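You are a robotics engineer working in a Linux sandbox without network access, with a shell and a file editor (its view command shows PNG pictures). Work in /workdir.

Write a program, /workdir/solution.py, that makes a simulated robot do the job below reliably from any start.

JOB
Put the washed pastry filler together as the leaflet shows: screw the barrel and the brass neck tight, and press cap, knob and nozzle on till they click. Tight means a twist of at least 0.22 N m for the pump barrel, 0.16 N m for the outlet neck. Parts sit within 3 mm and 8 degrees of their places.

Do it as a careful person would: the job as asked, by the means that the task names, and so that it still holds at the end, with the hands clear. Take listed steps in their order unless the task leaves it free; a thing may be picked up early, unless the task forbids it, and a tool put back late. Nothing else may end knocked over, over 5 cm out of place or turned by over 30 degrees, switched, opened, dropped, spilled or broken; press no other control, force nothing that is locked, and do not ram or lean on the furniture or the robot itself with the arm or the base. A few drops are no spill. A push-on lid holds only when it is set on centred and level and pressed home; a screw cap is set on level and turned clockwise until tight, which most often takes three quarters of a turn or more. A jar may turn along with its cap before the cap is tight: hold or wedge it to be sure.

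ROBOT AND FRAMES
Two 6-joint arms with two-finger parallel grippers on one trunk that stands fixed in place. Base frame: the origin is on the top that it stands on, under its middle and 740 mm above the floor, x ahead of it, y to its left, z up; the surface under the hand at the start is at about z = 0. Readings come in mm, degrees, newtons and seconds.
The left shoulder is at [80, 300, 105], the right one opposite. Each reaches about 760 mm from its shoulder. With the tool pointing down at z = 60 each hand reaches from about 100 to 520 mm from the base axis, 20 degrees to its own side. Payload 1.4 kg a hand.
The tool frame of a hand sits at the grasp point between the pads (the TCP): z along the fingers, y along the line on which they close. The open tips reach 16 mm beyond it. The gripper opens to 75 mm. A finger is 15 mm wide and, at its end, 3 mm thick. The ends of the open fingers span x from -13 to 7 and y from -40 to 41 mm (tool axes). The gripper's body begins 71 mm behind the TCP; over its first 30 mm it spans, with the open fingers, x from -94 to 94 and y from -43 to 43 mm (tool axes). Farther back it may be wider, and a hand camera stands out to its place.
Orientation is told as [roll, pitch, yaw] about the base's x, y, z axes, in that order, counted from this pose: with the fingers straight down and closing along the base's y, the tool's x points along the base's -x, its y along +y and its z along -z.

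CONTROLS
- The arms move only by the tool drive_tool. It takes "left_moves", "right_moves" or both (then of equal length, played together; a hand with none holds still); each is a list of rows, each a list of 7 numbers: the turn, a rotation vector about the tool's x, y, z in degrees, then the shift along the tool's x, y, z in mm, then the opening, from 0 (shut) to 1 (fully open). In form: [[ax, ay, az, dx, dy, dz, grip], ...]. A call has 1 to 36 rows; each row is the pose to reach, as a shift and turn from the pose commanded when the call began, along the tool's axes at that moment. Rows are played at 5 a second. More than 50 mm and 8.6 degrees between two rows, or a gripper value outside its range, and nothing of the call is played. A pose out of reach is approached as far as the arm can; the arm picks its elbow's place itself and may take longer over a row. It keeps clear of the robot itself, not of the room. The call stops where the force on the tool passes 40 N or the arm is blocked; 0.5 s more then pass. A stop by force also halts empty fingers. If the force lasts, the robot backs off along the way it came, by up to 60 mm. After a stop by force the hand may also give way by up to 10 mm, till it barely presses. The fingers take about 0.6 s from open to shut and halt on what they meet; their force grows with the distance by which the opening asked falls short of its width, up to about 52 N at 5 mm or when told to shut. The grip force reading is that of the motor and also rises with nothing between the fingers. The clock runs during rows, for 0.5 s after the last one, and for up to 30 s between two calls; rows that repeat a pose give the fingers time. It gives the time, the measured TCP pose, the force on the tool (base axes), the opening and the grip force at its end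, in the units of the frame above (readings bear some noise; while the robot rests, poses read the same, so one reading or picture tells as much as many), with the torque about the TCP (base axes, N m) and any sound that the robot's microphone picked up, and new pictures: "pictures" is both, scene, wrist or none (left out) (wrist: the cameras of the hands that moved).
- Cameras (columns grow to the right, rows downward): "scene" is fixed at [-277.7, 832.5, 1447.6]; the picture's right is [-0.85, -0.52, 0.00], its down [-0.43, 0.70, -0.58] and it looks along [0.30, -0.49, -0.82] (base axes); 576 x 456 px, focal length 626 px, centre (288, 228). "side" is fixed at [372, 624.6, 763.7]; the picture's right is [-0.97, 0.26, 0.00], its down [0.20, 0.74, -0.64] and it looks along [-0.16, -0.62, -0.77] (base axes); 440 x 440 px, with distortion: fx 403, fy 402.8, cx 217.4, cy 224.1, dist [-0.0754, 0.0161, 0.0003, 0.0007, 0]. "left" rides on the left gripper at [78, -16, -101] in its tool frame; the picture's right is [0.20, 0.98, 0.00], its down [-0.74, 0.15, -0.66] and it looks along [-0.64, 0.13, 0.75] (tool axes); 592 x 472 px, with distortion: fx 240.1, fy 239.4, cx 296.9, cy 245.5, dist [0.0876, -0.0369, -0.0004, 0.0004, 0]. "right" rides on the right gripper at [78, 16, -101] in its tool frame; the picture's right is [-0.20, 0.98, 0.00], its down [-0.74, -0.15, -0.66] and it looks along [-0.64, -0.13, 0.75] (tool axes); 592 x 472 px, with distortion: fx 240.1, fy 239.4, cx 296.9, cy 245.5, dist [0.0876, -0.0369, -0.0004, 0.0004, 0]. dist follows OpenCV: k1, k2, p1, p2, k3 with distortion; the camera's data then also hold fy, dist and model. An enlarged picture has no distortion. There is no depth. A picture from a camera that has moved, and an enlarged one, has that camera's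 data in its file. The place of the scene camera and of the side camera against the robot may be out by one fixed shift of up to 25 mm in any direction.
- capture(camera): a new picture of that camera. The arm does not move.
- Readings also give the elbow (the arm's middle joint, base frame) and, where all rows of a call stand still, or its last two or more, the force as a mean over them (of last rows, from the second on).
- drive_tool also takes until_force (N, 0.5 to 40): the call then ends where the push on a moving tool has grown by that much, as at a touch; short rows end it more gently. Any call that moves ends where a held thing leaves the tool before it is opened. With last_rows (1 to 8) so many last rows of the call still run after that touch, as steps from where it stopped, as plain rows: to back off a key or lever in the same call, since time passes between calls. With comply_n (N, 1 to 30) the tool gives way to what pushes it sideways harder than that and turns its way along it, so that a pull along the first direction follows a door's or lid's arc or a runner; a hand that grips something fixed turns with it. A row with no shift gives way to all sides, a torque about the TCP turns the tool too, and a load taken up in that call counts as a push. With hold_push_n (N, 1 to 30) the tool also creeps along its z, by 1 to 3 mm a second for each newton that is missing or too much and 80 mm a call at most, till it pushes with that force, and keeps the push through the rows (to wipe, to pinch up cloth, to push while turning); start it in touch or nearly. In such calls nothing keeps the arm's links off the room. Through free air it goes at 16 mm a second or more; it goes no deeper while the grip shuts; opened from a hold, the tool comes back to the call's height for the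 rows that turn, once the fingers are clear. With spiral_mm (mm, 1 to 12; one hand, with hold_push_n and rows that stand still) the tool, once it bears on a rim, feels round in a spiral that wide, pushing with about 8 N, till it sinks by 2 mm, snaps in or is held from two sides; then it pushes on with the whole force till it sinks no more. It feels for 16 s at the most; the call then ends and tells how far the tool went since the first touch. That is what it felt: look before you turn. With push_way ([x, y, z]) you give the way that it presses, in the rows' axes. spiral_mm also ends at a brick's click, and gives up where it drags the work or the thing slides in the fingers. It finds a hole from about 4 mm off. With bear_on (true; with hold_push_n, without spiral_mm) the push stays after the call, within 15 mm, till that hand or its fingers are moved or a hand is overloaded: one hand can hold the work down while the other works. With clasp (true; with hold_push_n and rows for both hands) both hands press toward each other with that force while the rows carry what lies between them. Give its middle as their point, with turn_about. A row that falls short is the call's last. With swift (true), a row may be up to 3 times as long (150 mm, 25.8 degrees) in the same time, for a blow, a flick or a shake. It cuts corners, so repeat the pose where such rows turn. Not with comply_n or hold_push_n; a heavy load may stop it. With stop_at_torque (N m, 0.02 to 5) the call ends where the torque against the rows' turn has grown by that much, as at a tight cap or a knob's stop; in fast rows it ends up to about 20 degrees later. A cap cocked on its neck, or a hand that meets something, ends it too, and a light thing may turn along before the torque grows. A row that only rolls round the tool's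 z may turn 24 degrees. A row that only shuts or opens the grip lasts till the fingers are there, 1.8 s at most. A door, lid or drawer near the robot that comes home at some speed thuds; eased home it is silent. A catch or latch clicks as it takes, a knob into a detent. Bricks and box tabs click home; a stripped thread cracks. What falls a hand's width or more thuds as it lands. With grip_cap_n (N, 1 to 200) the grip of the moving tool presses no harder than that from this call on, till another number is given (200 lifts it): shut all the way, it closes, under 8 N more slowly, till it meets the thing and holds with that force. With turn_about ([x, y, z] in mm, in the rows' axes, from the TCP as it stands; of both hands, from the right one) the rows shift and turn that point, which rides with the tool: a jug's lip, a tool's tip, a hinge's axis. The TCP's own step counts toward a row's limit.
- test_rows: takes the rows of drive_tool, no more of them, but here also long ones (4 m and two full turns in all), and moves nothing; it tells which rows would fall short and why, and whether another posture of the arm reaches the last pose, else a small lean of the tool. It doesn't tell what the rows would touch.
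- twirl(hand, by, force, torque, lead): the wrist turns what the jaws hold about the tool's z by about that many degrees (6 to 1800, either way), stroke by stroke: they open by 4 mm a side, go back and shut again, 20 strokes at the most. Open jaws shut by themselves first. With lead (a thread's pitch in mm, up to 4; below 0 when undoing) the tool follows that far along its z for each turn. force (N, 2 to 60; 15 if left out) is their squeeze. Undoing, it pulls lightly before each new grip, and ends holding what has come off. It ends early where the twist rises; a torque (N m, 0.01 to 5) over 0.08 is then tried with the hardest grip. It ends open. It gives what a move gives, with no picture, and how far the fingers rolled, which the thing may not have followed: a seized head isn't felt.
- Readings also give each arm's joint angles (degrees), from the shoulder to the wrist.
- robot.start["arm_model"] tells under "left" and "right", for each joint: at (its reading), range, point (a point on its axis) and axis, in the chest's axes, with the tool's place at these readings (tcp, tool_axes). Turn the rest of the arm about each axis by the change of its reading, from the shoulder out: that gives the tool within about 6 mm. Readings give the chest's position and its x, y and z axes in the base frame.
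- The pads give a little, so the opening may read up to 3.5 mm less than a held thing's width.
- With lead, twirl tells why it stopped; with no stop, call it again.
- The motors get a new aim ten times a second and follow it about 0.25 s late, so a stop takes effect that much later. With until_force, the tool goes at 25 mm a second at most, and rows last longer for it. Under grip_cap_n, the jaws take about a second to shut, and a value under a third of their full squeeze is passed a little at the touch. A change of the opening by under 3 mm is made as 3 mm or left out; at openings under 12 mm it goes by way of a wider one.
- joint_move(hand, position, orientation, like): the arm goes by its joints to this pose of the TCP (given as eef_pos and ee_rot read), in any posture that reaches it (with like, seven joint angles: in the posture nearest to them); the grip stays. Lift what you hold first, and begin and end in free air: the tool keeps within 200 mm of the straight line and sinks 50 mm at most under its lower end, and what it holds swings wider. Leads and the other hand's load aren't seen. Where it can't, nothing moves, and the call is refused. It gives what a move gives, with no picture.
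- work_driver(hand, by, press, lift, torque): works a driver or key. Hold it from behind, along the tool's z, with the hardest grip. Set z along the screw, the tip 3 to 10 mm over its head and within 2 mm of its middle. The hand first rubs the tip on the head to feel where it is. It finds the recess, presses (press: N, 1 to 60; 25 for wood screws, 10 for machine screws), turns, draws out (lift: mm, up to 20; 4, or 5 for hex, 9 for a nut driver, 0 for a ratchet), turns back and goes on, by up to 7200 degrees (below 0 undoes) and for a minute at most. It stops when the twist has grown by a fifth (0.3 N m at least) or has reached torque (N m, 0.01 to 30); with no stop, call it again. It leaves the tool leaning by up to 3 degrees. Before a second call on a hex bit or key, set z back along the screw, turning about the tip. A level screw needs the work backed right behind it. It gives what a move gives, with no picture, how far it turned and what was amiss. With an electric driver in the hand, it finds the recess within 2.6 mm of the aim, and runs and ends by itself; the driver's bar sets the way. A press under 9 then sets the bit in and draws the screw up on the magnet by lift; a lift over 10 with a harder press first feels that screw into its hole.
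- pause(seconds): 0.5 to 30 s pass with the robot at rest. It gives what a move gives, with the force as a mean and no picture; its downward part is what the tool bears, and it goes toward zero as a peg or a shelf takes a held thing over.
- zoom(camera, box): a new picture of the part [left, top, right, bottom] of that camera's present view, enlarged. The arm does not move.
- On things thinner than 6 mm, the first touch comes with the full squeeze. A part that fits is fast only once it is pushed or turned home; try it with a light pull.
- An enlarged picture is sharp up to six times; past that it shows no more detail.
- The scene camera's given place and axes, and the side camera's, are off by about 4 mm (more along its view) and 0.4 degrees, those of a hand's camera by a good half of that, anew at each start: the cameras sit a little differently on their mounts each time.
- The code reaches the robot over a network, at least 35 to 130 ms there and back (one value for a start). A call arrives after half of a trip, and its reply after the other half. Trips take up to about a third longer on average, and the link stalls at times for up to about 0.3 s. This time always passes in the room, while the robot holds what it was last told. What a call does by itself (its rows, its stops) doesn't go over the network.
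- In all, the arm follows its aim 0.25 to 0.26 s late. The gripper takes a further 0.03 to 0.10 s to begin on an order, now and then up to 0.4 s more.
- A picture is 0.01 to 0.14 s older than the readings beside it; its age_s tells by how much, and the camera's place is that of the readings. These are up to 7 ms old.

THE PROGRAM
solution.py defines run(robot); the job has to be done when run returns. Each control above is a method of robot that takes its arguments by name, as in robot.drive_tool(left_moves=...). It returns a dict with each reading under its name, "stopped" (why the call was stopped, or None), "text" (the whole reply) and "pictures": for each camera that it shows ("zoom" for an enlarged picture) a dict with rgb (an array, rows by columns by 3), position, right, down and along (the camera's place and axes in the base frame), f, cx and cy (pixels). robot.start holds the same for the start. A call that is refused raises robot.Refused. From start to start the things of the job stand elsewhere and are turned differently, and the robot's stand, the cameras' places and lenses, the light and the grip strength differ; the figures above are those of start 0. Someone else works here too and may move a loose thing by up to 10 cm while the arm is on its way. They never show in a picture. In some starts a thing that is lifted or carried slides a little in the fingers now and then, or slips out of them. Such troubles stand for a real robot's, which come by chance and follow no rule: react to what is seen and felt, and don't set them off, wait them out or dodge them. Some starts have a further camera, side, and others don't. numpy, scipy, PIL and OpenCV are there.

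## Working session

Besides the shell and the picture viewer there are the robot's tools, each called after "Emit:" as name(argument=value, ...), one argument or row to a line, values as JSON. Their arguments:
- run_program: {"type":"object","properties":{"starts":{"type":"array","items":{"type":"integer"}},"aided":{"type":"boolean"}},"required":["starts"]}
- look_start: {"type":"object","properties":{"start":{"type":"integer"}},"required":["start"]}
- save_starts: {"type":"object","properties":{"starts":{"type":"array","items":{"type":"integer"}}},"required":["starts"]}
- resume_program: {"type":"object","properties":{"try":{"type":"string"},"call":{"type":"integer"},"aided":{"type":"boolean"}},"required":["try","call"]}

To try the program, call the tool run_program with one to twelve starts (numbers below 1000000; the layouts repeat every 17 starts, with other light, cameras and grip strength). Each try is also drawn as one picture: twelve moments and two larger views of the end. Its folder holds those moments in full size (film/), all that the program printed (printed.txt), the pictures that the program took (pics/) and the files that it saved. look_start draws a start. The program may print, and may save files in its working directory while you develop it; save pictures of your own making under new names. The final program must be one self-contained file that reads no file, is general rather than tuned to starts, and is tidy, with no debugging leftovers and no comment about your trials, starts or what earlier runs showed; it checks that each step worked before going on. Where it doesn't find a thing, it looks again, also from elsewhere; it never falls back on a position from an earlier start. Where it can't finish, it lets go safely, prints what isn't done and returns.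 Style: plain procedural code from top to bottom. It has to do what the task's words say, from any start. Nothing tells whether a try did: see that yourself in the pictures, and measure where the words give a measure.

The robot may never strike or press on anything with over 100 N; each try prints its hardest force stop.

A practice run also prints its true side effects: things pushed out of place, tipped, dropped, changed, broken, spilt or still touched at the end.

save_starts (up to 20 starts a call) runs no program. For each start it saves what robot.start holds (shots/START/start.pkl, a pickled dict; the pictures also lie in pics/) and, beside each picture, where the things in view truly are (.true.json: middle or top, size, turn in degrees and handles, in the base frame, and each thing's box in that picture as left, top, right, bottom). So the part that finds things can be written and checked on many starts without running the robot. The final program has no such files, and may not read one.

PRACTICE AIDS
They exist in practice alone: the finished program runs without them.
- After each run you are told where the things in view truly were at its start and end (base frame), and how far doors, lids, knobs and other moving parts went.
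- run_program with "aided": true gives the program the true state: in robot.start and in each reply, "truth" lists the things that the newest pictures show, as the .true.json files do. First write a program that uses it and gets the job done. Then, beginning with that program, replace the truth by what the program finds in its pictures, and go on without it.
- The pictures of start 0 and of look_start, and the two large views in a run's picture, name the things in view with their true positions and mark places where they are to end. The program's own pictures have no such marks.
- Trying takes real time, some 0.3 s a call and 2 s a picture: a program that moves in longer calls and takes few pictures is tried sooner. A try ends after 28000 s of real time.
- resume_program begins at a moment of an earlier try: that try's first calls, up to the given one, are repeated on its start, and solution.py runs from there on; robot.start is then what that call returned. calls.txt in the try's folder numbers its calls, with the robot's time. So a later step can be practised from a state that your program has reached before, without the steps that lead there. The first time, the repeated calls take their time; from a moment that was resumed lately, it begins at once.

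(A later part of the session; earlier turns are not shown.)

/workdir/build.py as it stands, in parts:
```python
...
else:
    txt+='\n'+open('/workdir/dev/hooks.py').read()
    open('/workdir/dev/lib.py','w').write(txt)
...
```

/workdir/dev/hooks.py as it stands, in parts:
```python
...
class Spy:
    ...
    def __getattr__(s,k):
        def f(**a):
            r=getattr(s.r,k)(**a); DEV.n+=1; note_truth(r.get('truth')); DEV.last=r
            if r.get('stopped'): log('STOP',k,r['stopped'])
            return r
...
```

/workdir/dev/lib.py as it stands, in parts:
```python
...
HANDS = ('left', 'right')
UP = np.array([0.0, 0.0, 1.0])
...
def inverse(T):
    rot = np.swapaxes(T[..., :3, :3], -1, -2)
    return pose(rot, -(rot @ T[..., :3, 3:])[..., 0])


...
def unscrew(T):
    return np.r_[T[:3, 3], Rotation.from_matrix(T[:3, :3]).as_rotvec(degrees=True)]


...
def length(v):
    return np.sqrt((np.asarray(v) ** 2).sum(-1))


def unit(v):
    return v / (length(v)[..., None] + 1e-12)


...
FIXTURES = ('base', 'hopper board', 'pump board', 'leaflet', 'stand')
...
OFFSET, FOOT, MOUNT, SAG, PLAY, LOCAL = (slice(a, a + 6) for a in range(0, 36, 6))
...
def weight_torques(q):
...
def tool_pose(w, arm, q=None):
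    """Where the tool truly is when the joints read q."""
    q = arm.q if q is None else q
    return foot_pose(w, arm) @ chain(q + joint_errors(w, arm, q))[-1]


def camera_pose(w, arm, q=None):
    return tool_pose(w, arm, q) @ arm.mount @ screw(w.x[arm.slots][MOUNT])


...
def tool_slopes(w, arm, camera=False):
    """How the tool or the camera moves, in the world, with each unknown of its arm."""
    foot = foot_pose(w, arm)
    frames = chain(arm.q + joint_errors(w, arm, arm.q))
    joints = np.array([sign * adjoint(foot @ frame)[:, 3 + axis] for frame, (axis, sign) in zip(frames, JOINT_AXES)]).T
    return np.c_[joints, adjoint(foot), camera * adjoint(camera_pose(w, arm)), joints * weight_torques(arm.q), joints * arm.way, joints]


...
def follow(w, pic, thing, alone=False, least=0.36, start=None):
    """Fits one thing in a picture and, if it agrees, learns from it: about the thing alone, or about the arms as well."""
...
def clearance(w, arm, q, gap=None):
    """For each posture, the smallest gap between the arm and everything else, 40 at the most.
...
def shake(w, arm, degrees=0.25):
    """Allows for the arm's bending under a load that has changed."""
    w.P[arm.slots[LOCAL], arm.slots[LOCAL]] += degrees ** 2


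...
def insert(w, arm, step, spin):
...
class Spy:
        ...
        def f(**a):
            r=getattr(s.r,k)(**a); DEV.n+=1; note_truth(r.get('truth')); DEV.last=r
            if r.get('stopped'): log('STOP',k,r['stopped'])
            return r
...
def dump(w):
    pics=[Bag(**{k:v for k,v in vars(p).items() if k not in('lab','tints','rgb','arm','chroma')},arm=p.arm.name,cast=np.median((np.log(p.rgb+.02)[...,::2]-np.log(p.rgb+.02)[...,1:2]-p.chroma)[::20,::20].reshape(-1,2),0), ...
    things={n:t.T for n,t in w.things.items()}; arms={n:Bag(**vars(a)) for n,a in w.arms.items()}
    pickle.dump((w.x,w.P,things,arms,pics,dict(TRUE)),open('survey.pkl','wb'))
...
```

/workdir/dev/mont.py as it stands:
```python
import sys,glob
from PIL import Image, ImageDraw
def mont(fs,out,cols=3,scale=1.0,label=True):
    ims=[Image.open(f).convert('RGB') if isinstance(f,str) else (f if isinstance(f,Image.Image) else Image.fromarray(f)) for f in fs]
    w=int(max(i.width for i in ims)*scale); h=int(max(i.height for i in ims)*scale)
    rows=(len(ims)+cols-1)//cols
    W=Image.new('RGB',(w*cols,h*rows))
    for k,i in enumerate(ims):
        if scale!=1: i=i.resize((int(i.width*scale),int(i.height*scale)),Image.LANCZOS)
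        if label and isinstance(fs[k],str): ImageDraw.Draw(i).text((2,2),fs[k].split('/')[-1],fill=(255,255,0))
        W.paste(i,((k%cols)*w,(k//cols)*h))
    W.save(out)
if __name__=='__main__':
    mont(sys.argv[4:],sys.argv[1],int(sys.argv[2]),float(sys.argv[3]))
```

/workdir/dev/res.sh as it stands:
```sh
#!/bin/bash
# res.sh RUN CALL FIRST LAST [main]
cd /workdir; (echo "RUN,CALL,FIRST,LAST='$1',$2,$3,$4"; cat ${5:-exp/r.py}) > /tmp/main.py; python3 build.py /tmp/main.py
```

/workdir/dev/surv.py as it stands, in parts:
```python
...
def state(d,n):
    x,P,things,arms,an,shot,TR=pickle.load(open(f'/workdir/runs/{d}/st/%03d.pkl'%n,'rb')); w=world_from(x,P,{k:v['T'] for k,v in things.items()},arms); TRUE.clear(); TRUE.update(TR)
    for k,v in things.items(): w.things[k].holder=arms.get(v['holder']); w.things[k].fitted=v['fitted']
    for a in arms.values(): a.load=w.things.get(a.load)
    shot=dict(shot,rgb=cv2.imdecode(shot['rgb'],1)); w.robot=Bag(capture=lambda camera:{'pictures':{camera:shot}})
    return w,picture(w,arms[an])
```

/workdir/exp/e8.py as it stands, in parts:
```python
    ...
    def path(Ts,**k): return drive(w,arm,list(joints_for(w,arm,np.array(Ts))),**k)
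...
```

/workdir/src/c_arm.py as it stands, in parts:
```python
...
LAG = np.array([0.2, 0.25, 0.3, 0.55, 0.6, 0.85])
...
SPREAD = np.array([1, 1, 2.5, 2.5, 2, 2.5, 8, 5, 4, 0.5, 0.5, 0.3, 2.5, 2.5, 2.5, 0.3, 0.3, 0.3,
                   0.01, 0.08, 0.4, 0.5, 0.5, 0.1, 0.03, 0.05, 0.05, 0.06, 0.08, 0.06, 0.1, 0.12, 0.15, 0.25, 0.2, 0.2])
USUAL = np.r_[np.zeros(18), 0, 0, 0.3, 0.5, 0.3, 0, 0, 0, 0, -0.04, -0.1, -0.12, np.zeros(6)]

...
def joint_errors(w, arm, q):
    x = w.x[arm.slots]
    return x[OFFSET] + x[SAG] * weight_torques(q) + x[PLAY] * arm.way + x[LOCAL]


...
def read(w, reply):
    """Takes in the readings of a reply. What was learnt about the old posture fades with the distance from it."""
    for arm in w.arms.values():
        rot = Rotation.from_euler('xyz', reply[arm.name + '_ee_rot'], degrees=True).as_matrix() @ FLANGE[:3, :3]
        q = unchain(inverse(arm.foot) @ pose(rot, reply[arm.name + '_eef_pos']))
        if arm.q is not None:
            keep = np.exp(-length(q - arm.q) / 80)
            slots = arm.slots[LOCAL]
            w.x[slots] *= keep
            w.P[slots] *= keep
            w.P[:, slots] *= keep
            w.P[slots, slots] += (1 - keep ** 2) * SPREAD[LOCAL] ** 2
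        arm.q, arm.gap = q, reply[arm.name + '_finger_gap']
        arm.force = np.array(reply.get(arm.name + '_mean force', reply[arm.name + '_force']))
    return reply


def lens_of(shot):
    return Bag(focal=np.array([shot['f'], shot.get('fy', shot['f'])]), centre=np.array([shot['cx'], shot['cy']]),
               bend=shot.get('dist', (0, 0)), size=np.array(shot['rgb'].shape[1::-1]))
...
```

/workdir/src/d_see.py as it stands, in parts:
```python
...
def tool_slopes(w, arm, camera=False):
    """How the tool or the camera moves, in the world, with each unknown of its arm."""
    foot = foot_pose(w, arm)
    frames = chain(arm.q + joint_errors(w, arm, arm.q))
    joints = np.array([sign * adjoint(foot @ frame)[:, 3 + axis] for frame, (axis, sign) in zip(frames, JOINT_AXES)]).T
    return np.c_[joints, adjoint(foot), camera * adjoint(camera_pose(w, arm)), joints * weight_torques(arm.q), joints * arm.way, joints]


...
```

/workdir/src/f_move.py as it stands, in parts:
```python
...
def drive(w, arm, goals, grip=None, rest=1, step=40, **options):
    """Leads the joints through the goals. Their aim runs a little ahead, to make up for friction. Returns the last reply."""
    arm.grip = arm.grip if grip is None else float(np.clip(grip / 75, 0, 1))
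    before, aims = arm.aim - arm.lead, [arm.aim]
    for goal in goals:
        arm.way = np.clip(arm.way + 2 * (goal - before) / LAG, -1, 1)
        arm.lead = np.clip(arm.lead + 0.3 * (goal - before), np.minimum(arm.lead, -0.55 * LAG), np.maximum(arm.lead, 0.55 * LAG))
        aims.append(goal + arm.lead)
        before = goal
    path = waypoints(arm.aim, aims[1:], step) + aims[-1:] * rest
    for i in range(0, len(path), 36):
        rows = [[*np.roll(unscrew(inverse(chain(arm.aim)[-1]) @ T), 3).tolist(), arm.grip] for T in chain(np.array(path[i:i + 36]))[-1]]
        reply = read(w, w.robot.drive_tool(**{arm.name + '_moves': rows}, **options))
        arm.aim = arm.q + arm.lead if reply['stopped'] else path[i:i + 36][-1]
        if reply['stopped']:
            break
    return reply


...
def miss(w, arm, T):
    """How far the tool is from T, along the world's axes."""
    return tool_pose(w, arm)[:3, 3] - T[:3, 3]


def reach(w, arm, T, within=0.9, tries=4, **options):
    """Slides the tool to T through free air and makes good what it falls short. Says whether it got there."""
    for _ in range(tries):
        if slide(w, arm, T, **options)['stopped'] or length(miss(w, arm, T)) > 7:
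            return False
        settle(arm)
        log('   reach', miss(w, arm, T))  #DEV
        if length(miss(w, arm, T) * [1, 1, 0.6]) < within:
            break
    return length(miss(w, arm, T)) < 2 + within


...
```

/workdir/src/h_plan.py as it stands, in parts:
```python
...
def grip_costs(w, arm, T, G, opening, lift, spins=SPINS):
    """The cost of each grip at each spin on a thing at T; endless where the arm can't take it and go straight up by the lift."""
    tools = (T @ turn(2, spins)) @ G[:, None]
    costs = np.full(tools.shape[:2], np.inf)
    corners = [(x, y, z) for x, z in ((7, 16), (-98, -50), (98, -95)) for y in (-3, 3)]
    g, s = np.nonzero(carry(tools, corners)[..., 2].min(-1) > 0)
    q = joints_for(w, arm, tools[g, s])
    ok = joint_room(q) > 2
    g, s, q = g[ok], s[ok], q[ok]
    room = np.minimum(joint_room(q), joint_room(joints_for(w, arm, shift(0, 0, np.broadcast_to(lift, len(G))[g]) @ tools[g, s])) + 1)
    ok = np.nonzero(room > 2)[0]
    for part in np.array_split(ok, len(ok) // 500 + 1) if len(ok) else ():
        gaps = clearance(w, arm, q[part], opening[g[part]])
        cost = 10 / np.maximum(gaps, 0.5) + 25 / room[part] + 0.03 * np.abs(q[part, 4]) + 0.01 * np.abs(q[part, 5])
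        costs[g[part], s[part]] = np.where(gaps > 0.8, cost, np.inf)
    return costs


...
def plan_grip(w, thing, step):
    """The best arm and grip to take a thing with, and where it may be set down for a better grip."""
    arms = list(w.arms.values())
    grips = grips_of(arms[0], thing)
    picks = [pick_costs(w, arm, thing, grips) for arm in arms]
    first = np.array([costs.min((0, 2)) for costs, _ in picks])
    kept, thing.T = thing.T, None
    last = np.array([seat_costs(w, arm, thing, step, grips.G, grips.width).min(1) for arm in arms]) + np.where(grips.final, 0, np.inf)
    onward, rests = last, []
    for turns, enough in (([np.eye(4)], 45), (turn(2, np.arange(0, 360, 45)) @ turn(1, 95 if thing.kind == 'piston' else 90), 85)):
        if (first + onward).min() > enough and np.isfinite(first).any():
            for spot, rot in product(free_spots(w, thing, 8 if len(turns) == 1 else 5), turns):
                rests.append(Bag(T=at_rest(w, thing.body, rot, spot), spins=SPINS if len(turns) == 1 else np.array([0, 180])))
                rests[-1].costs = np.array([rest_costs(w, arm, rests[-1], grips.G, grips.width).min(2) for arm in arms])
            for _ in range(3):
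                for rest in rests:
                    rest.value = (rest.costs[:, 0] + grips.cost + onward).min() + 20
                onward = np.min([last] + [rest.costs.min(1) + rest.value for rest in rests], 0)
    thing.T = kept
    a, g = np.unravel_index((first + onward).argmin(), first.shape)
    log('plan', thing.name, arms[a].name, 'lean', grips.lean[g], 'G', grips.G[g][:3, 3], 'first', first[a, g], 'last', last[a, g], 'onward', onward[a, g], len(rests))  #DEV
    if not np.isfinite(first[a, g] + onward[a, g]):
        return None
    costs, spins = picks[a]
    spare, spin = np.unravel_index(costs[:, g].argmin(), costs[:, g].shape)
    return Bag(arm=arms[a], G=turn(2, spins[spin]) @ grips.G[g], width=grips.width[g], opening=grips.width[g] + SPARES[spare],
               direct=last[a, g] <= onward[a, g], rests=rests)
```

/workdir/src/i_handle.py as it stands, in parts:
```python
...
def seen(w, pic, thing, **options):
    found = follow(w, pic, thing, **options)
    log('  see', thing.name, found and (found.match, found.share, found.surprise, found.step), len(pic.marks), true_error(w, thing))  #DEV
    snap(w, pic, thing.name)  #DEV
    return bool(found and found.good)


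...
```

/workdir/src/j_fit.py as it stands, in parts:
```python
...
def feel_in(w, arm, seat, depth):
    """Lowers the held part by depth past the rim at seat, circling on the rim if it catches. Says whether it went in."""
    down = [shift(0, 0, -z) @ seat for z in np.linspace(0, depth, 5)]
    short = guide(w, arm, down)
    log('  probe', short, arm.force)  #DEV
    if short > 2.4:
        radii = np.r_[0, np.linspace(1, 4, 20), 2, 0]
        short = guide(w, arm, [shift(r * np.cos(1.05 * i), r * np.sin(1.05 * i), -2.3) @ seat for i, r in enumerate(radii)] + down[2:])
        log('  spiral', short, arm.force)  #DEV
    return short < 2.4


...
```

Emit:
resume_program(
  try="014_start3",
  call=135,
  aided=true,
)

```text
start 3: the program ran to its end; ended at 511 s after 141 calls; force stops 0; side effects: none; picture: runs/018_start3/film.png
truly, at the start (base frame, mm): valve ball middle [265.0, 204.0, 27.0], turned -91.0 degrees; valve ball middle [266.0, 254.0, 27.0], turned -91.0 degrees; valve cage middle [313.0, 277.0, 35.0], turned 78.0 degrees; hopper middle [412.0, 204.0, 56.0], turned -117.0 degrees; hopper cover middle [411.0, 354.0, 27.0], turned 151.0 degrees; gasket middle [325.0, 213.0, 23.0], turned -91.0 degrees; piston middle [457.0, -182.0, 70.0], turned 178.0 degrees; drip collar middle [250.0, -373.0, 15.0], turned -76.0 degrees; pump barrel middle [387.0, -151.0, 32.0], turned 109.0 degrees; barrel cap middle [213.0, -281.0, 17.0], turned 16.0 degrees; plunger knob middle [411.0, -329.0, 25.0], turned -33.0 degrees; outlet neck middle [213.0, -123.0, 16.0], turned -20.0 degrees; nozzle middle [440.0, -235.0, 23.0], turned -104.0 degrees; hopper board middle [351.0, 273.0, 12.0], turned -91.0 degrees; pump board middle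 [340.0, -255.0, 11.0], turned -90.0 degrees; pastry filler base middle [345.0, 15.0, 25.0], turned -90.0 degrees
truly, at the end (base frame, mm): valve cage middle [345.0, 93.0, 44.0], turned -30.0 degrees; hopper middle [412.0, 204.0, 56.0], turned -117.0 degrees; hopper cover middle [411.0, 354.0, 27.0], turned 151.0 degrees; gasket middle [345.0, 4.0, 37.0], turned 74.0 degrees; piston middle [457.0, -182.0, 70.0], turned 178.0 degrees; drip collar middle [250.0, -373.0, 14.0], turned -76.0 degrees; pump barrel middle [390.0, -169.0, 31.0], turned -73.0 degrees; barrel cap middle [212.0, -281.0, 17.0], turned 16.0 degrees; plunger knob middle [411.0, -329.0, 25.0], turned -33.0 degrees; outlet neck middle [213.0, -123.0, 16.0], turned -20.0 degrees; nozzle middle [441.0, -235.0, 23.0], turned -103.0 degrees; pump board middle [340.0, -255.0, 11.0], turned -90.0 degrees; pastry filler base middle [345.0, 15.0, 25.0], turned -90.0 degrees; filler leaflet middle [601.0, 23.0, 133.0], turned -89.0 degrees; hopper board middle [351.0, 273.0, 12.0], turned -91.0 degrees
failed barrel
```

```bash
cd /workdir/runs/018_start3; grep -v reach log.txt | cut -c1-230 | grep -v -E 'over seat|see (cage|gasket)'
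```

```text
[135|1] == CP 135 cage 
[140|18] inspect cage 0 0.71 [-0.7  1.3  0.2] tilt 1/0
[140|18] plan cage left lean 0 G [-1.0 0.0 45.0] first 10.31 last 4.58 onward 4.58 0
[149|35]   close cage [0.5 0.4 1.0 -0.2 0.1 0.2]
[150|37]   gap 3.10 4
[158|54] == CP 158 cage held 60
[161|59]   probe 3.00 [0.7 -0.3 1.7]
[162|69]   spiral 1.48 [1.9 -0.6 1.3]
[163|73]   down 1.64 [1.2 -0.2 1.3] ()
[164|74]   true in [344  94  50] yaw -31 tilt 0 [345  15  25] yaw -90 tilt 0
[168|80]   true [345  93  44] yaw -30 tilt 0
[168|80] == CP 168 gasket 
[172|88] inspect gasket 0 0.84 [-1.   1.1 -1.2] tilt 0/0
[172|88] plan gasket left lean 0 G [-1.0 0.0 17.4] first 16.66 last 6.80 onward 6.80 0
[180|101]   close gasket [0.25 0.51 0.07 -0.25 -0.22 0.11]
[181|104]   gap 38.50 39
[188|124] == CP 188 gasket held 255
[191|130]   down 1.31 [-2.0 2.7 5.9] ()
[192|131]   true in [345   4  55] yaw 74 tilt 0 [345  15  25] yaw -90 tilt 0
[196|140]   true [345   4  37] yaw 74 tilt 0
[196|140] == CP 196 barrel 
[201|152] ribs 2.28
[201|152] inspect barrel 0 0.53 [-0.1  0.3 -0.2] tilt 90/90
[201|159] plan barrel left lean -66 G [-10.5 0.0 65.6] first 32.21 last inf onward 30.58 7
[205|173]   see barrel (0.48 0.87 0.07 [0.13 -0.01 -0.13 -0.44 -0.28 0.00]) 1 [-0.3  0.1 -0.1] tilt 89/90
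[209|179] == CP 209 barrel 
[214|200] ribs 2.19
[214|200] inspect barrel 0 0.52 [-0.1  0.2 -0.6] tilt 90/91
[214|206] plan barrel left lean -66 G [-10.5 0.0 65.6] first 31.73 last inf onward 30.58 7
[218|224]   see barrel (0.50 0.87 0.65 [0.9 -0.8 -0.0 0.3 -1.0 -0.0]) 1 [ 0.8  0.5 -0.5] tilt 89/91
[222|234]   see barrel (0.07 0.90 0.06 [0.14 0.11 0.02 -0.01 -0.00 0.02]) 0 [-3.2  0.5  0.5] tilt 89/90
[223|237] == CP 223 barrel 
[228|259] ribs 1.88
[228|259] inspect barrel 0 0.50 [ 0.4  0.7 -0.3] tilt 90/90
[228|265] plan barrel left lean -66 G [-10.5 0.0 38.6] first 31.35 last inf onward 41.73 7
[232|286]   see barrel (0.49 0.82 0.12 [0.09 0.19 -0.32 -0.19 -0.32 0.01]) 1 [ 0.2  0.4 -0.3] tilt 89/90
[236|295]   see barrel (0.11 0.90 1.57 [-0.86 -0.55 0.17 -0.06 0.05 -0.12]) 0 [-2.8  0.4 -0.3] tilt 89/90
[237|298] == CP 237 barrel 
[242|314] ribs 2.45
[242|314] inspect barrel 0 0.51 [-0.2  0.5 -0.6] tilt 90/90
[242|320] plan barrel left lean -66 G [-10.5 0.0 53.6] first 35.51 last inf onward 41.08 7
[246|339]   see barrel (0.47 0.84 1.94 [0.5 1.5 -0.0 1.0 1.4 -0.0]) 1 [ 1.   1.2 -0.8] tilt 91/90
[252|350] == CP 252 barrel 
[257|363] ribs -1.87
[257|363] inspect barrel 0 0.52 [ 0.7  0.5 -0.5] tilt 90/90
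[257|369] plan barrel left lean -66 G [-10.5 0.0 38.6] first 37.77 last inf onward 41.73 7
[261|381]   see barrel (0.51 0.81 0.13 [-0.07 0.25 -0.19 0.66 0.43 0.01]) 1 [ 0.6  0.3 -0.4] tilt 89/90
[266|387]   see barrel (0.09 0.86 0.55 [-0.15 -0.06 -0.39 0.11 -0.22 0.05]) 0 [-5.4  0.3 -0.4] tilt 89/90
[267|389] == CP 267 barrel 
[272|403] ribs -1.74
[272|403] inspect barrel 0 0.52 [ 1.1  1.6 -1.1] tilt 90/90
[272|411] plan barrel right lean -129 G [-4.8 0.0 29.8] first 9.23 last inf onward 38.74 47
[275|422]   see barrel (0.29 1 2.00 [1.2 -0.2 -0.7 1.0 0.3 0.0]) 1 [ 1.1  1.6 -1.1] tilt 90/90
[276|423] == CP 276 barrel end
```

```bash
cd /workdir/runs/018_start3; awk -F'[[|]' '$2>=201 && $2<=252' log.txt | grep -E 'reach|STOP' | cut -c1-100; python3 /workdir/dev/mont.py /tmp/m.png 3 0.8 ov/205_barrel.jpg ov/218_barrel.jpg ov/222_barrel.jpg ov/236_barrel.jpg ov/266_barrel.jpg ov/275_barrel.jpg
```

```text
[206|174]    reach [0.4 0.1 -5.1]
[207|175]    reach [0.1 -0.3 -2.3]
[219|226]    reach [-0.1 0.6 -3.1]
[220|230]    reach [-1.9 -0.3 4.1]
[221|232]    reach [-0.10 -0.59 0.91]
[233|288]    reach [0.2 -0.1 -2.9]
[234|292]    reach [-1.7 1.0 4.5]
[235|294]    reach [0.20 0.12 0.91]
[247|340]    reach [0.6 -3.8 1.0]
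[248|341]    reach [0.6 -3.8 1.0]
[249|343]    reach [0.5 -3.8 1.0]
[250|344]    reach [0.5 -3.8 1.0]
```

View /tmp/m.png

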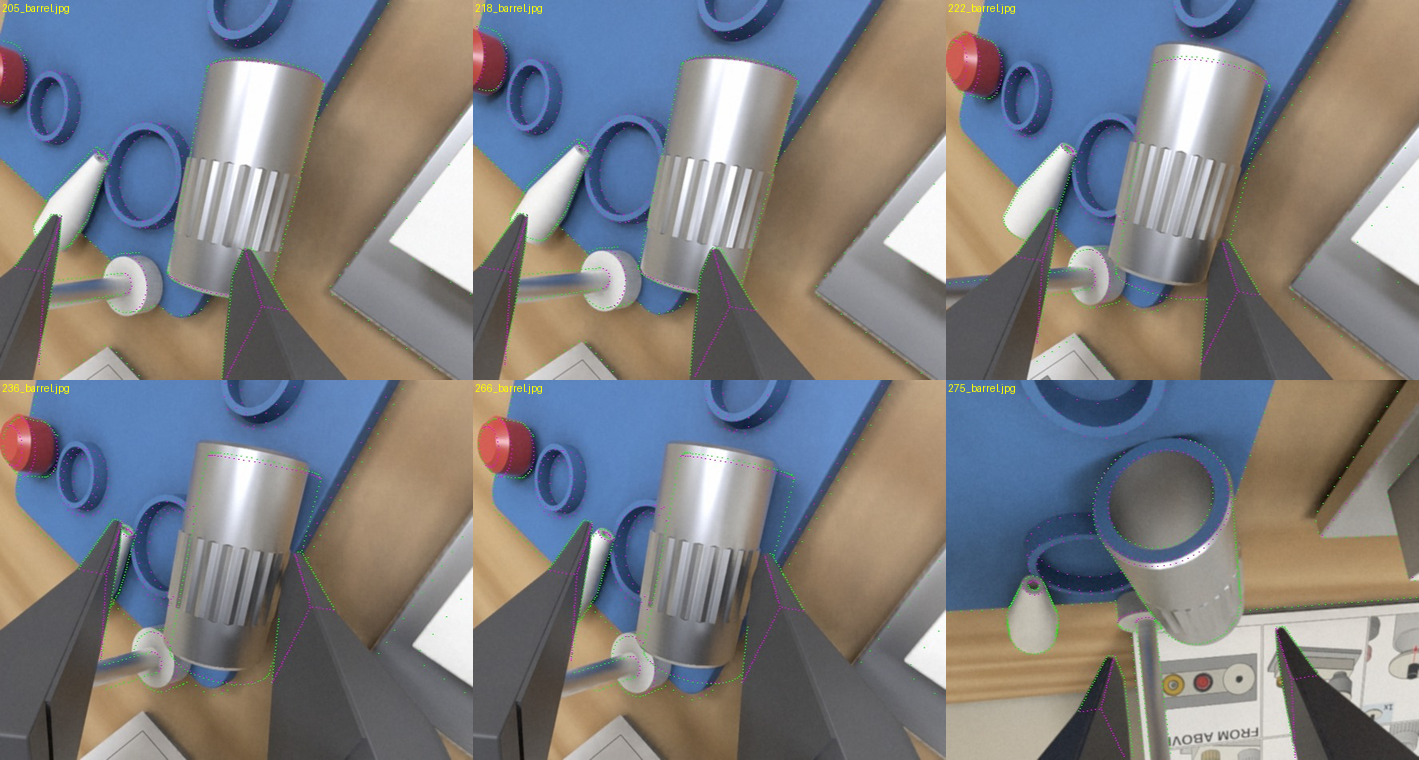

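```bash
cd /workdir; export OMP_NUM_THREADS=1 OPENBLAS_NUM_THREADS=1; cat > /tmp/t22.py <<'E'
import sys; sys.path.insert(0,'/workdir/dev')
from surv import *
for n in (218,222,232,236,261,266):
    w,pic=state('018_start3',n); arm=pic.arm; C0=camera_pose(w,arm); x0=w.x[arm.slots].copy()
    shake(w,arm,1.0)
    r=[follow(w,pic,w.things[k]) for k in ('pump board','base','barrel')]
    print(n,'q',arm.q.round(1),'way',arm.way.round(1),'F',arm.force,'aim-q',(arm.aim-arm.q).round(1),'clear',clearance(w,arm,arm.q[None]))
    print('    ',[f and round(f.match,2) for f in r],'cam step',unscrew(inverse(C0)@camera_pose(w,arm)).round(1),'dLOCAL',(w.x[arm.slots]-x0)[LOCAL].round(2),'PLAY',x0[PLAY].round(2),'tq',weight_torques(arm.q).round(2))
E
python3 /tmp/t22.py; ls runs/018_start3/film
```

```text
218 q [-36.   57.5  46.5  49.5  44.6 -56.3] way [-1.  1. -1. -1.  1. -1.] F [-1.   1.3  0.9] aim-q [-0.1  0.1  0.4 -0.2  0.6 -0.5] clear [5.39]
     [np.float64(0.53), np.float64(0.63), np.float64(0.48)] cam step [ 1.3  0.   1.3 -0.2 -0.2  0.2] dLOCAL [ 0.02  0.06  0.17 -0.32 -0.16  0.2 ] PLAY [-0.05 -0.05  0.   -0.01 -0.08 -0.05] tq [ 0.   12.65  5.22  0.52 -0.33 -0.  ]
222 q [-36.3  58.1  51.1  44.7  44.5 -56. ] way [-1.   1.   0.2 -1.  -1.   0.8] F [-8.   5.2 -0.6] aim-q [-0.2  0.   0.4 -0.6 -0.7  0.3] clear [-3.11]
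     [np.float64(0.56), np.float64(0.55), np.float64(0.17)] cam step [ 1.2  2.4  1.6 -0.1 -0.3 -0.1] dLOCAL [ 0.28  0.18  0.05 -0.41  0.15  0.17] PLAY [-0.05 -0.05  0.   -0.01 -0.08 -0.05] tq [ 0.   12.67  5.19  0.51 -0.33  0.  ]
232 q [-39.   59.4  42.9  53.4  45.2 -52.9] way [-1.  1. -1. -1.  1. -1.] F [-7.6  5.5 -0.9] aim-q [-0.   0.3 -0.4  0.5  0.8 -0.3] clear [4.39]
     [np.float64(0.55), np.float64(0.54), np.float64(0.49)] cam step [ 1.  -0.8  1.2 -0.3 -0.3  0.4] dLOCAL [-0.09 -0.04  0.21 -0.34 -0.3   0.26] PLAY [-0.05 -0.05  0.   -0.01 -0.07 -0.05] tq [ 0.   12.75  5.18  0.48 -0.34  0.  ]
236 q [-38.8  59.4  48.8  47.9  45.8 -53.5] way [-1.   0.6  1.  -1.  -1.   0.4] F [ 0.5 -0.2  2.5] aim-q [-0.3  0.1  0.2 -0.4 -0.7  0.8] clear [-2.11]
     [np.float64(0.56), np.float64(0.51), np.float64(0.29)] cam step [ 1.2  2.3  1.2 -0.3 -0.1 -0. ] dLOCAL [ 0.29  0.03  0.14 -0.24 -0.15  0.19] PLAY [-0.05 -0.05  0.   -0.01 -0.07 -0.05] tq [ 0.   12.73  5.15  0.47 -0.34 -0.  ]
261 q [-39.2  60.9  40.3  54.1  46.  -53.8] way [-1.  1. -1. -1.  1. -1.] F [-8.   5.9 -1.1] aim-q [-0.   0.3 -0.4  0.7 -0.   0.4] clear [4.39]
     [np.float64(0.56), np.float64(0.54), np.float64(0.51)] cam step [ 1.1 -1.4  1.2 -0.5 -0.2  0.5] dLOCAL [-0.14 -0.15  0.28 -0.24 -0.59  0.34] PLAY [-0.05 -0.05  0.   -0.01 -0.07 -0.05] tq [ 0.   12.87  5.18  0.49 -0.34 -0.  ]
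266 q [-39.3  59.6  48.2  47.3  45.1 -54.7] way [-0.7  1.   1.  -1.  -1.   0.3] F [-0.2  1.4  2.7] aim-q [-0.1  0.3  0.  -0.  -0.8  1.1] clear [-3.61]
     [np.float64(0.57), np.float64(0.55), np.float64(0.25)] cam step [ 0.8  2.   0.8 -0.3 -0.2 -0. ] dLOCAL [ 0.24 -0.01  0.12 -0.29 -0.08  0.18] PLAY [-0.05 -0.05  0.   -0.01 -0.07 -0.05] tq [ 0.   12.77  5.18  0.49 -0.34 -0.  ]
00_206s.png
01_218s.png
02_248s.png
03_263s.png
04_293s.png
05_318s.png
06_357s.png
07_375s.png
08_430s.png
09_455s.png
10_508s.png
11_511s.png
```

```bash
cd /workdir; export OMP_NUM_THREADS=1 OPENBLAS_NUM_THREADS=1; cat > /tmp/t23.py <<'E'
import sys; sys.path.insert(0,'/workdir/dev')
from surv import *
rows=[]
for d in ('014_start3','016_start3','017_start3','018_start3'):
    prev=None
    for f in sorted(glob.glob(f'/workdir/runs/{d}/st/*.pkl')):
        n=int(f[-7:-4])
        if n<61: continue
        w,pic=state(d,n); arm=pic.arm
        if prev is None: B={k:w.things[k].T for k in FIXTURES[:3]}; X=w.x.copy(); X[arm.slots[LOCAL]]=0; X[arm.slots[PLAY]]=0
        w.x=X.copy(); w.P*=0; shake(w,arm,0.5)
        for k in B: w.things[k].T=B[k]
        r=[k for k in B if getattr(follow(w,pic,w.things[k]),'good',0)]
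        cur=(arm.name,arm.q,arm.way,w.x[arm.slots[LOCAL]].copy(),np.sqrt(np.diag(w.P)[arm.slots[LOCAL]]),r,weight_torques(arm.q),(tool_slopes(w,arm)[:,LOCAL]),tool_pose(w,arm)[:3,3]-arm.foot[:3,3],tool_pose(w,arm)[:3,3])
        if prev and prev[0]==arm.name and r and r==prev[5] and length(arm.q-prev[1])<12 and abs(arm.force[2])<6: rows.append((d,n,prev,cur))
        prev=cur
pickle.dump(rows,open('/tmp/play.pkl','wb'))
E=[];D=[];W=[];Q=[]
for d,n,a,b in rows:
    s=b[7]@(b[3]-a[3]); v=s[:3]+np.cross(np.radians(s[3:]),b[9]); r=unit(b[8]*[1,1,0]); E.append([v@r,v@np.cross(UP,r),v[2]]); D.append(b[3]-a[3]); W.append(b[2]-a[2]); Q.append(b[1]-a[1])
E,D,W,Q=map(np.array,(E,D,W,Q)); print(len(E),'rad,tan,up rms',np.sqrt((E**2).mean(0)),'joint rms',np.sqrt((D**2).mean(0)))
print('gain on way',(D*W).sum(0)/(W*W).sum(0),'corr',[round(np.corrcoef(D[:,i],W[:,i])[0,1],2) for i in range(6)])
print(np.c_[Q[:,0],W[:,0],D[:,0],E[:,1]][np.argsort(Q[:,0])].T)
E
python3 /tmp/t23.py
```

```text
48 rad,tan,up rms [0.29 1.03 0.49] joint rms [0.16 0.08 0.06 0.07 0.12 0.09]
gain on way [-0.11 -0.04  0.01 -0.02 -0.05 -0.02] corr [np.float64(-0.66), np.float64(-0.52), np.float64(0.2), np.float64(-0.36), np.float64(-0.53), np.float64(-0.28)]
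[[-1.34 -0.82 -0.56 -0.45 -0.34 -0.31 -0.29 -0.22 -0.18 -0.17 -0.17 -0.16 -0.13 -0.12 -0.11 -0.08 -0.07 -0.07 -0.07 -0.06 -0.06 -0.05 -0.04 -0.04 -0.    0.03  0.04  0.06  0.07  0.08  0.09  0.1
   0.16  0.16  0.16  0.19  0.21  0.21  0.22  0.22  0.25  0.26  0.41  0.48  0.53  0.58  0.73  0.78]
 [-2.    0.   -2.   -1.48  0.15  0.   -0.6   0.    0.14  0.    0.15 -1.25  0.8  -1.58 -0.96 -0.08 -0.63 -0.42  0.86 -0.84 -0.29 -0.23  1.18  0.31  0.65 -0.29 -0.15 -0.08  1.11 -0.86 -0.04  0.36
   0.    0.89 -0.5   0.    1.13 -0.25  0.    2.    0.27  2.   -0.15  0.15  1.86  1.38  1.79  1.84]
 [ 0.26 -0.21  0.29 -0.05  0.25  0.23  0.02 -0.03  0.08  0.01 -0.08  0.16 -0.13  0.17  0.18  0.03  0.1   0.08 -0.23  0.19  0.13  0.08 -0.09  0.22 -0.03  0.01  0.08  0.18 -0.03  0.23 -0.07 -0.15
   0.02 -0.22 -0.25  0.09 -0.16  0.06  0.27 -0.25 -0.11 -0.09 -0.05 -0.15 -0.04 -0.1  -0.32 -0.21]
 [ 1.42 -1.12  1.53 -0.15  1.19  2.2   0.25  0.06  0.47  0.22 -0.09  1.27 -0.85  1.24  0.8   0.18  0.61  0.21 -1.02  0.83  0.23  0.6  -0.4   2.09  0.05  0.11  0.1  -0.03 -0.54  1.08 -0.45 -0.81
   0.35 -1.1  -0.16  0.94 -1.51  0.1   2.72 -1.64 -0.47 -0.55 -0.27 -1.56  0.12 -0.17 -2.39 -1.2 ]]
```

```bash
cd /workdir; export OMP_NUM_THREADS=1 OPENBLAS_NUM_THREADS=1; python3 - <<'E'
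def sub(p,*pairs):
    p='/workdir/'+p; s=open(p).read()
    for a,b in pairs:
        assert a in s,(p,a); s=s.replace(a,b)
    open(p,'w').write(s)
sub('src/c_arm.py',
("0.03, 0.05, 0.05, 0.06, 0.08, 0.06, 0.1, 0.12","0.11, 0.04, 0.04, 0.06, 0.1, 0.1, 0.1, 0.12"),
("0.3, 0.5, 0.3, 0, 0, 0, 0, -0.04, -0.1, -0.12, np.zeros(6)]","0.3, 0.5, 0.3, np.zeros(13)]\nBACKLASH = np.array([0.11, 0.03, 0, 0.03, 0.1, 0.1])"),
("x[PLAY] * arm.way + x[LOCAL]","x[PLAY] - BACKLASH * arm.way + x[LOCAL]"),
("""        if arm.q is not None:
            keep = np.exp(-length(q - arm.q) / 80)
            slots = arm.slots[LOCAL]
            w.x[slots] *= keep
            w.P[slots] *= keep
            w.P[:, slots] *= keep
            w.P[slots, slots] += (1 - keep ** 2) * SPREAD[LOCAL] ** 2
""","""        if arm.q is not None and length(q - arm.q) > 0.12:
            keep = np.exp(-np.r_[0.2 + np.abs(q - arm.q) / 0.25, np.full(6, length(q - arm.q) / 80)])
            slots = arm.slots[PLAY.start:]
            w.x[slots] *= keep
            w.P[slots] *= keep[:, None]
            w.P[:, slots] *= keep
            w.P[slots, slots] += (1 - keep ** 2) * SPREAD[PLAY.start:] ** 2
"""))
sub('src/d_see.py',("joints * arm.way, joints]","joints, joints]"))
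sub('src/f_move.py',
("""    before, aims = arm.aim - arm.lead, [arm.aim]
    for goal in goals:
        arm.way = np.clip(arm.way + 2 * (goal - before) / LAG, -1, 1)
""","""    before, aims, passed = arm.aim - arm.lead, [arm.aim], [arm.q, *goals[:-1]]
    for goal in goals:
"""),
("""            break
    return reply


def settle""","""            break
    for move in np.diff([*passed, arm.q], axis=0):
        arm.way = np.clip(arm.way + move / 0.14, -1, 1)
    return reply


def settle"""),
("length(miss(w, arm, T)) > 7","length(miss(w, arm, T)) > 10"))
sub('src/h_plan.py',
("0.01 * np.abs(q[part, 5])\n","0.01 * np.abs(q[part, 5])\n        cost += 0.06 * np.maximum(length(tools[g[part], s[part], :2, 3] - arm.foot[:2, 3]) - 420, 0)\n"),
("90), 85)):","90), 55)):"))
sub('src/i_handle.py',("    found = follow(w, pic, thing, **options)","    found = follow(w, pic, thing, least=0.27, **options)"))
sub('src/j_fit.py',("    if short > 2.4:","    if short > 2 and arm.force[2] > 8:"),("    return short < 2.4","    return short < 2 or arm.force[2] < 8"))
sub('dev/hooks.py',("            if r.get('stopped')","            if 'left_joint angles' in r: open('q.txt','a').write('%d %s %s\\n'%(DEV.n,k,' '.join(str(v) for h in HANDS for v in r[h+'_joint angles']+r[h+'_force'])))\n            if r.get('stopped')"))
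open('/workdir/dev/sub.py','w').write('''def sub(p,*pairs):
    p='/workdir/'+p; s=open(p).read()
    for a,b in pairs:
        assert a in s,(p,a); s=s.replace(a,b)
    open(p,'w').write(s)
''')
E
dev/res.sh 018_start3 196 4 6
```

```text
1653 lines
```

Emit:
resume_program(
  try="018_start3",
  call=196,
  aided=true,
)

```text
start 3: the program ran to its end; ended at 760 s after 313 calls; force stops 0; side effects: none; picture: runs/019_start3/film.png
truly, at the start (base frame, mm): valve ball middle [265.0, 204.0, 27.0], turned -91.0 degrees; valve ball middle [266.0, 254.0, 27.0], turned -91.0 degrees; valve cage middle [313.0, 277.0, 35.0], turned 78.0 degrees; hopper middle [412.0, 204.0, 56.0], turned -117.0 degrees; hopper cover middle [411.0, 354.0, 27.0], turned 151.0 degrees; gasket middle [325.0, 213.0, 23.0], turned -91.0 degrees; piston middle [457.0, -182.0, 70.0], turned 178.0 degrees; drip collar middle [250.0, -373.0, 15.0], turned -76.0 degrees; pump barrel middle [387.0, -151.0, 32.0], turned 109.0 degrees; barrel cap middle [213.0, -281.0, 17.0], turned 16.0 degrees; plunger knob middle [411.0, -329.0, 25.0], turned -33.0 degrees; outlet neck middle [213.0, -123.0, 16.0], turned -20.0 degrees; nozzle middle [440.0, -235.0, 23.0], turned -104.0 degrees; hopper board middle [351.0, 273.0, 12.0], turned -91.0 degrees; pump board middle [340.0, -255.0, 11.0], turned -90.0 degrees; pastry filler base middle [345.0, 15.0, 25.0], turned -90.0 degrees
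truly, at the end (base frame, mm): valve cage middle [345.0, 93.0, 44.0], turned -30.0 degrees; hopper middle [412.0, 204.0, 56.0], turned -117.0 degrees; hopper cover middle [411.0, 354.0, 27.0], turned 151.0 degrees; gasket middle [345.0, 3.0, 37.0], turned 74.0 degrees; piston middle [457.0, -182.0, 70.0], turned 178.0 degrees; drip collar middle [250.0, -373.0, 15.0], turned -76.0 degrees; pump barrel middle [345.0, 3.0, 78.0], turned 64.0 degrees; barrel cap middle [213.0, -281.0, 17.0], turned 16.0 degrees; plunger knob middle [411.0, -329.0, 25.0], turned -33.0 degrees; outlet neck middle [345.0, -69.0, 64.0], turned -127.0 degrees; nozzle middle [440.0, -235.0, 23.0], turned -104.0 degrees; pastry filler base middle [345.0, 15.0, 25.0], turned -90.0 degrees; pump board middle [340.0, -255.0, 11.0], turned -90.0 degrees; filler leaflet middle [601.0, 23.0, 133.0], turned -89.0 degrees; hopper board middle [351.0, 273.0, 12.0], turned -91.0 degrees
```

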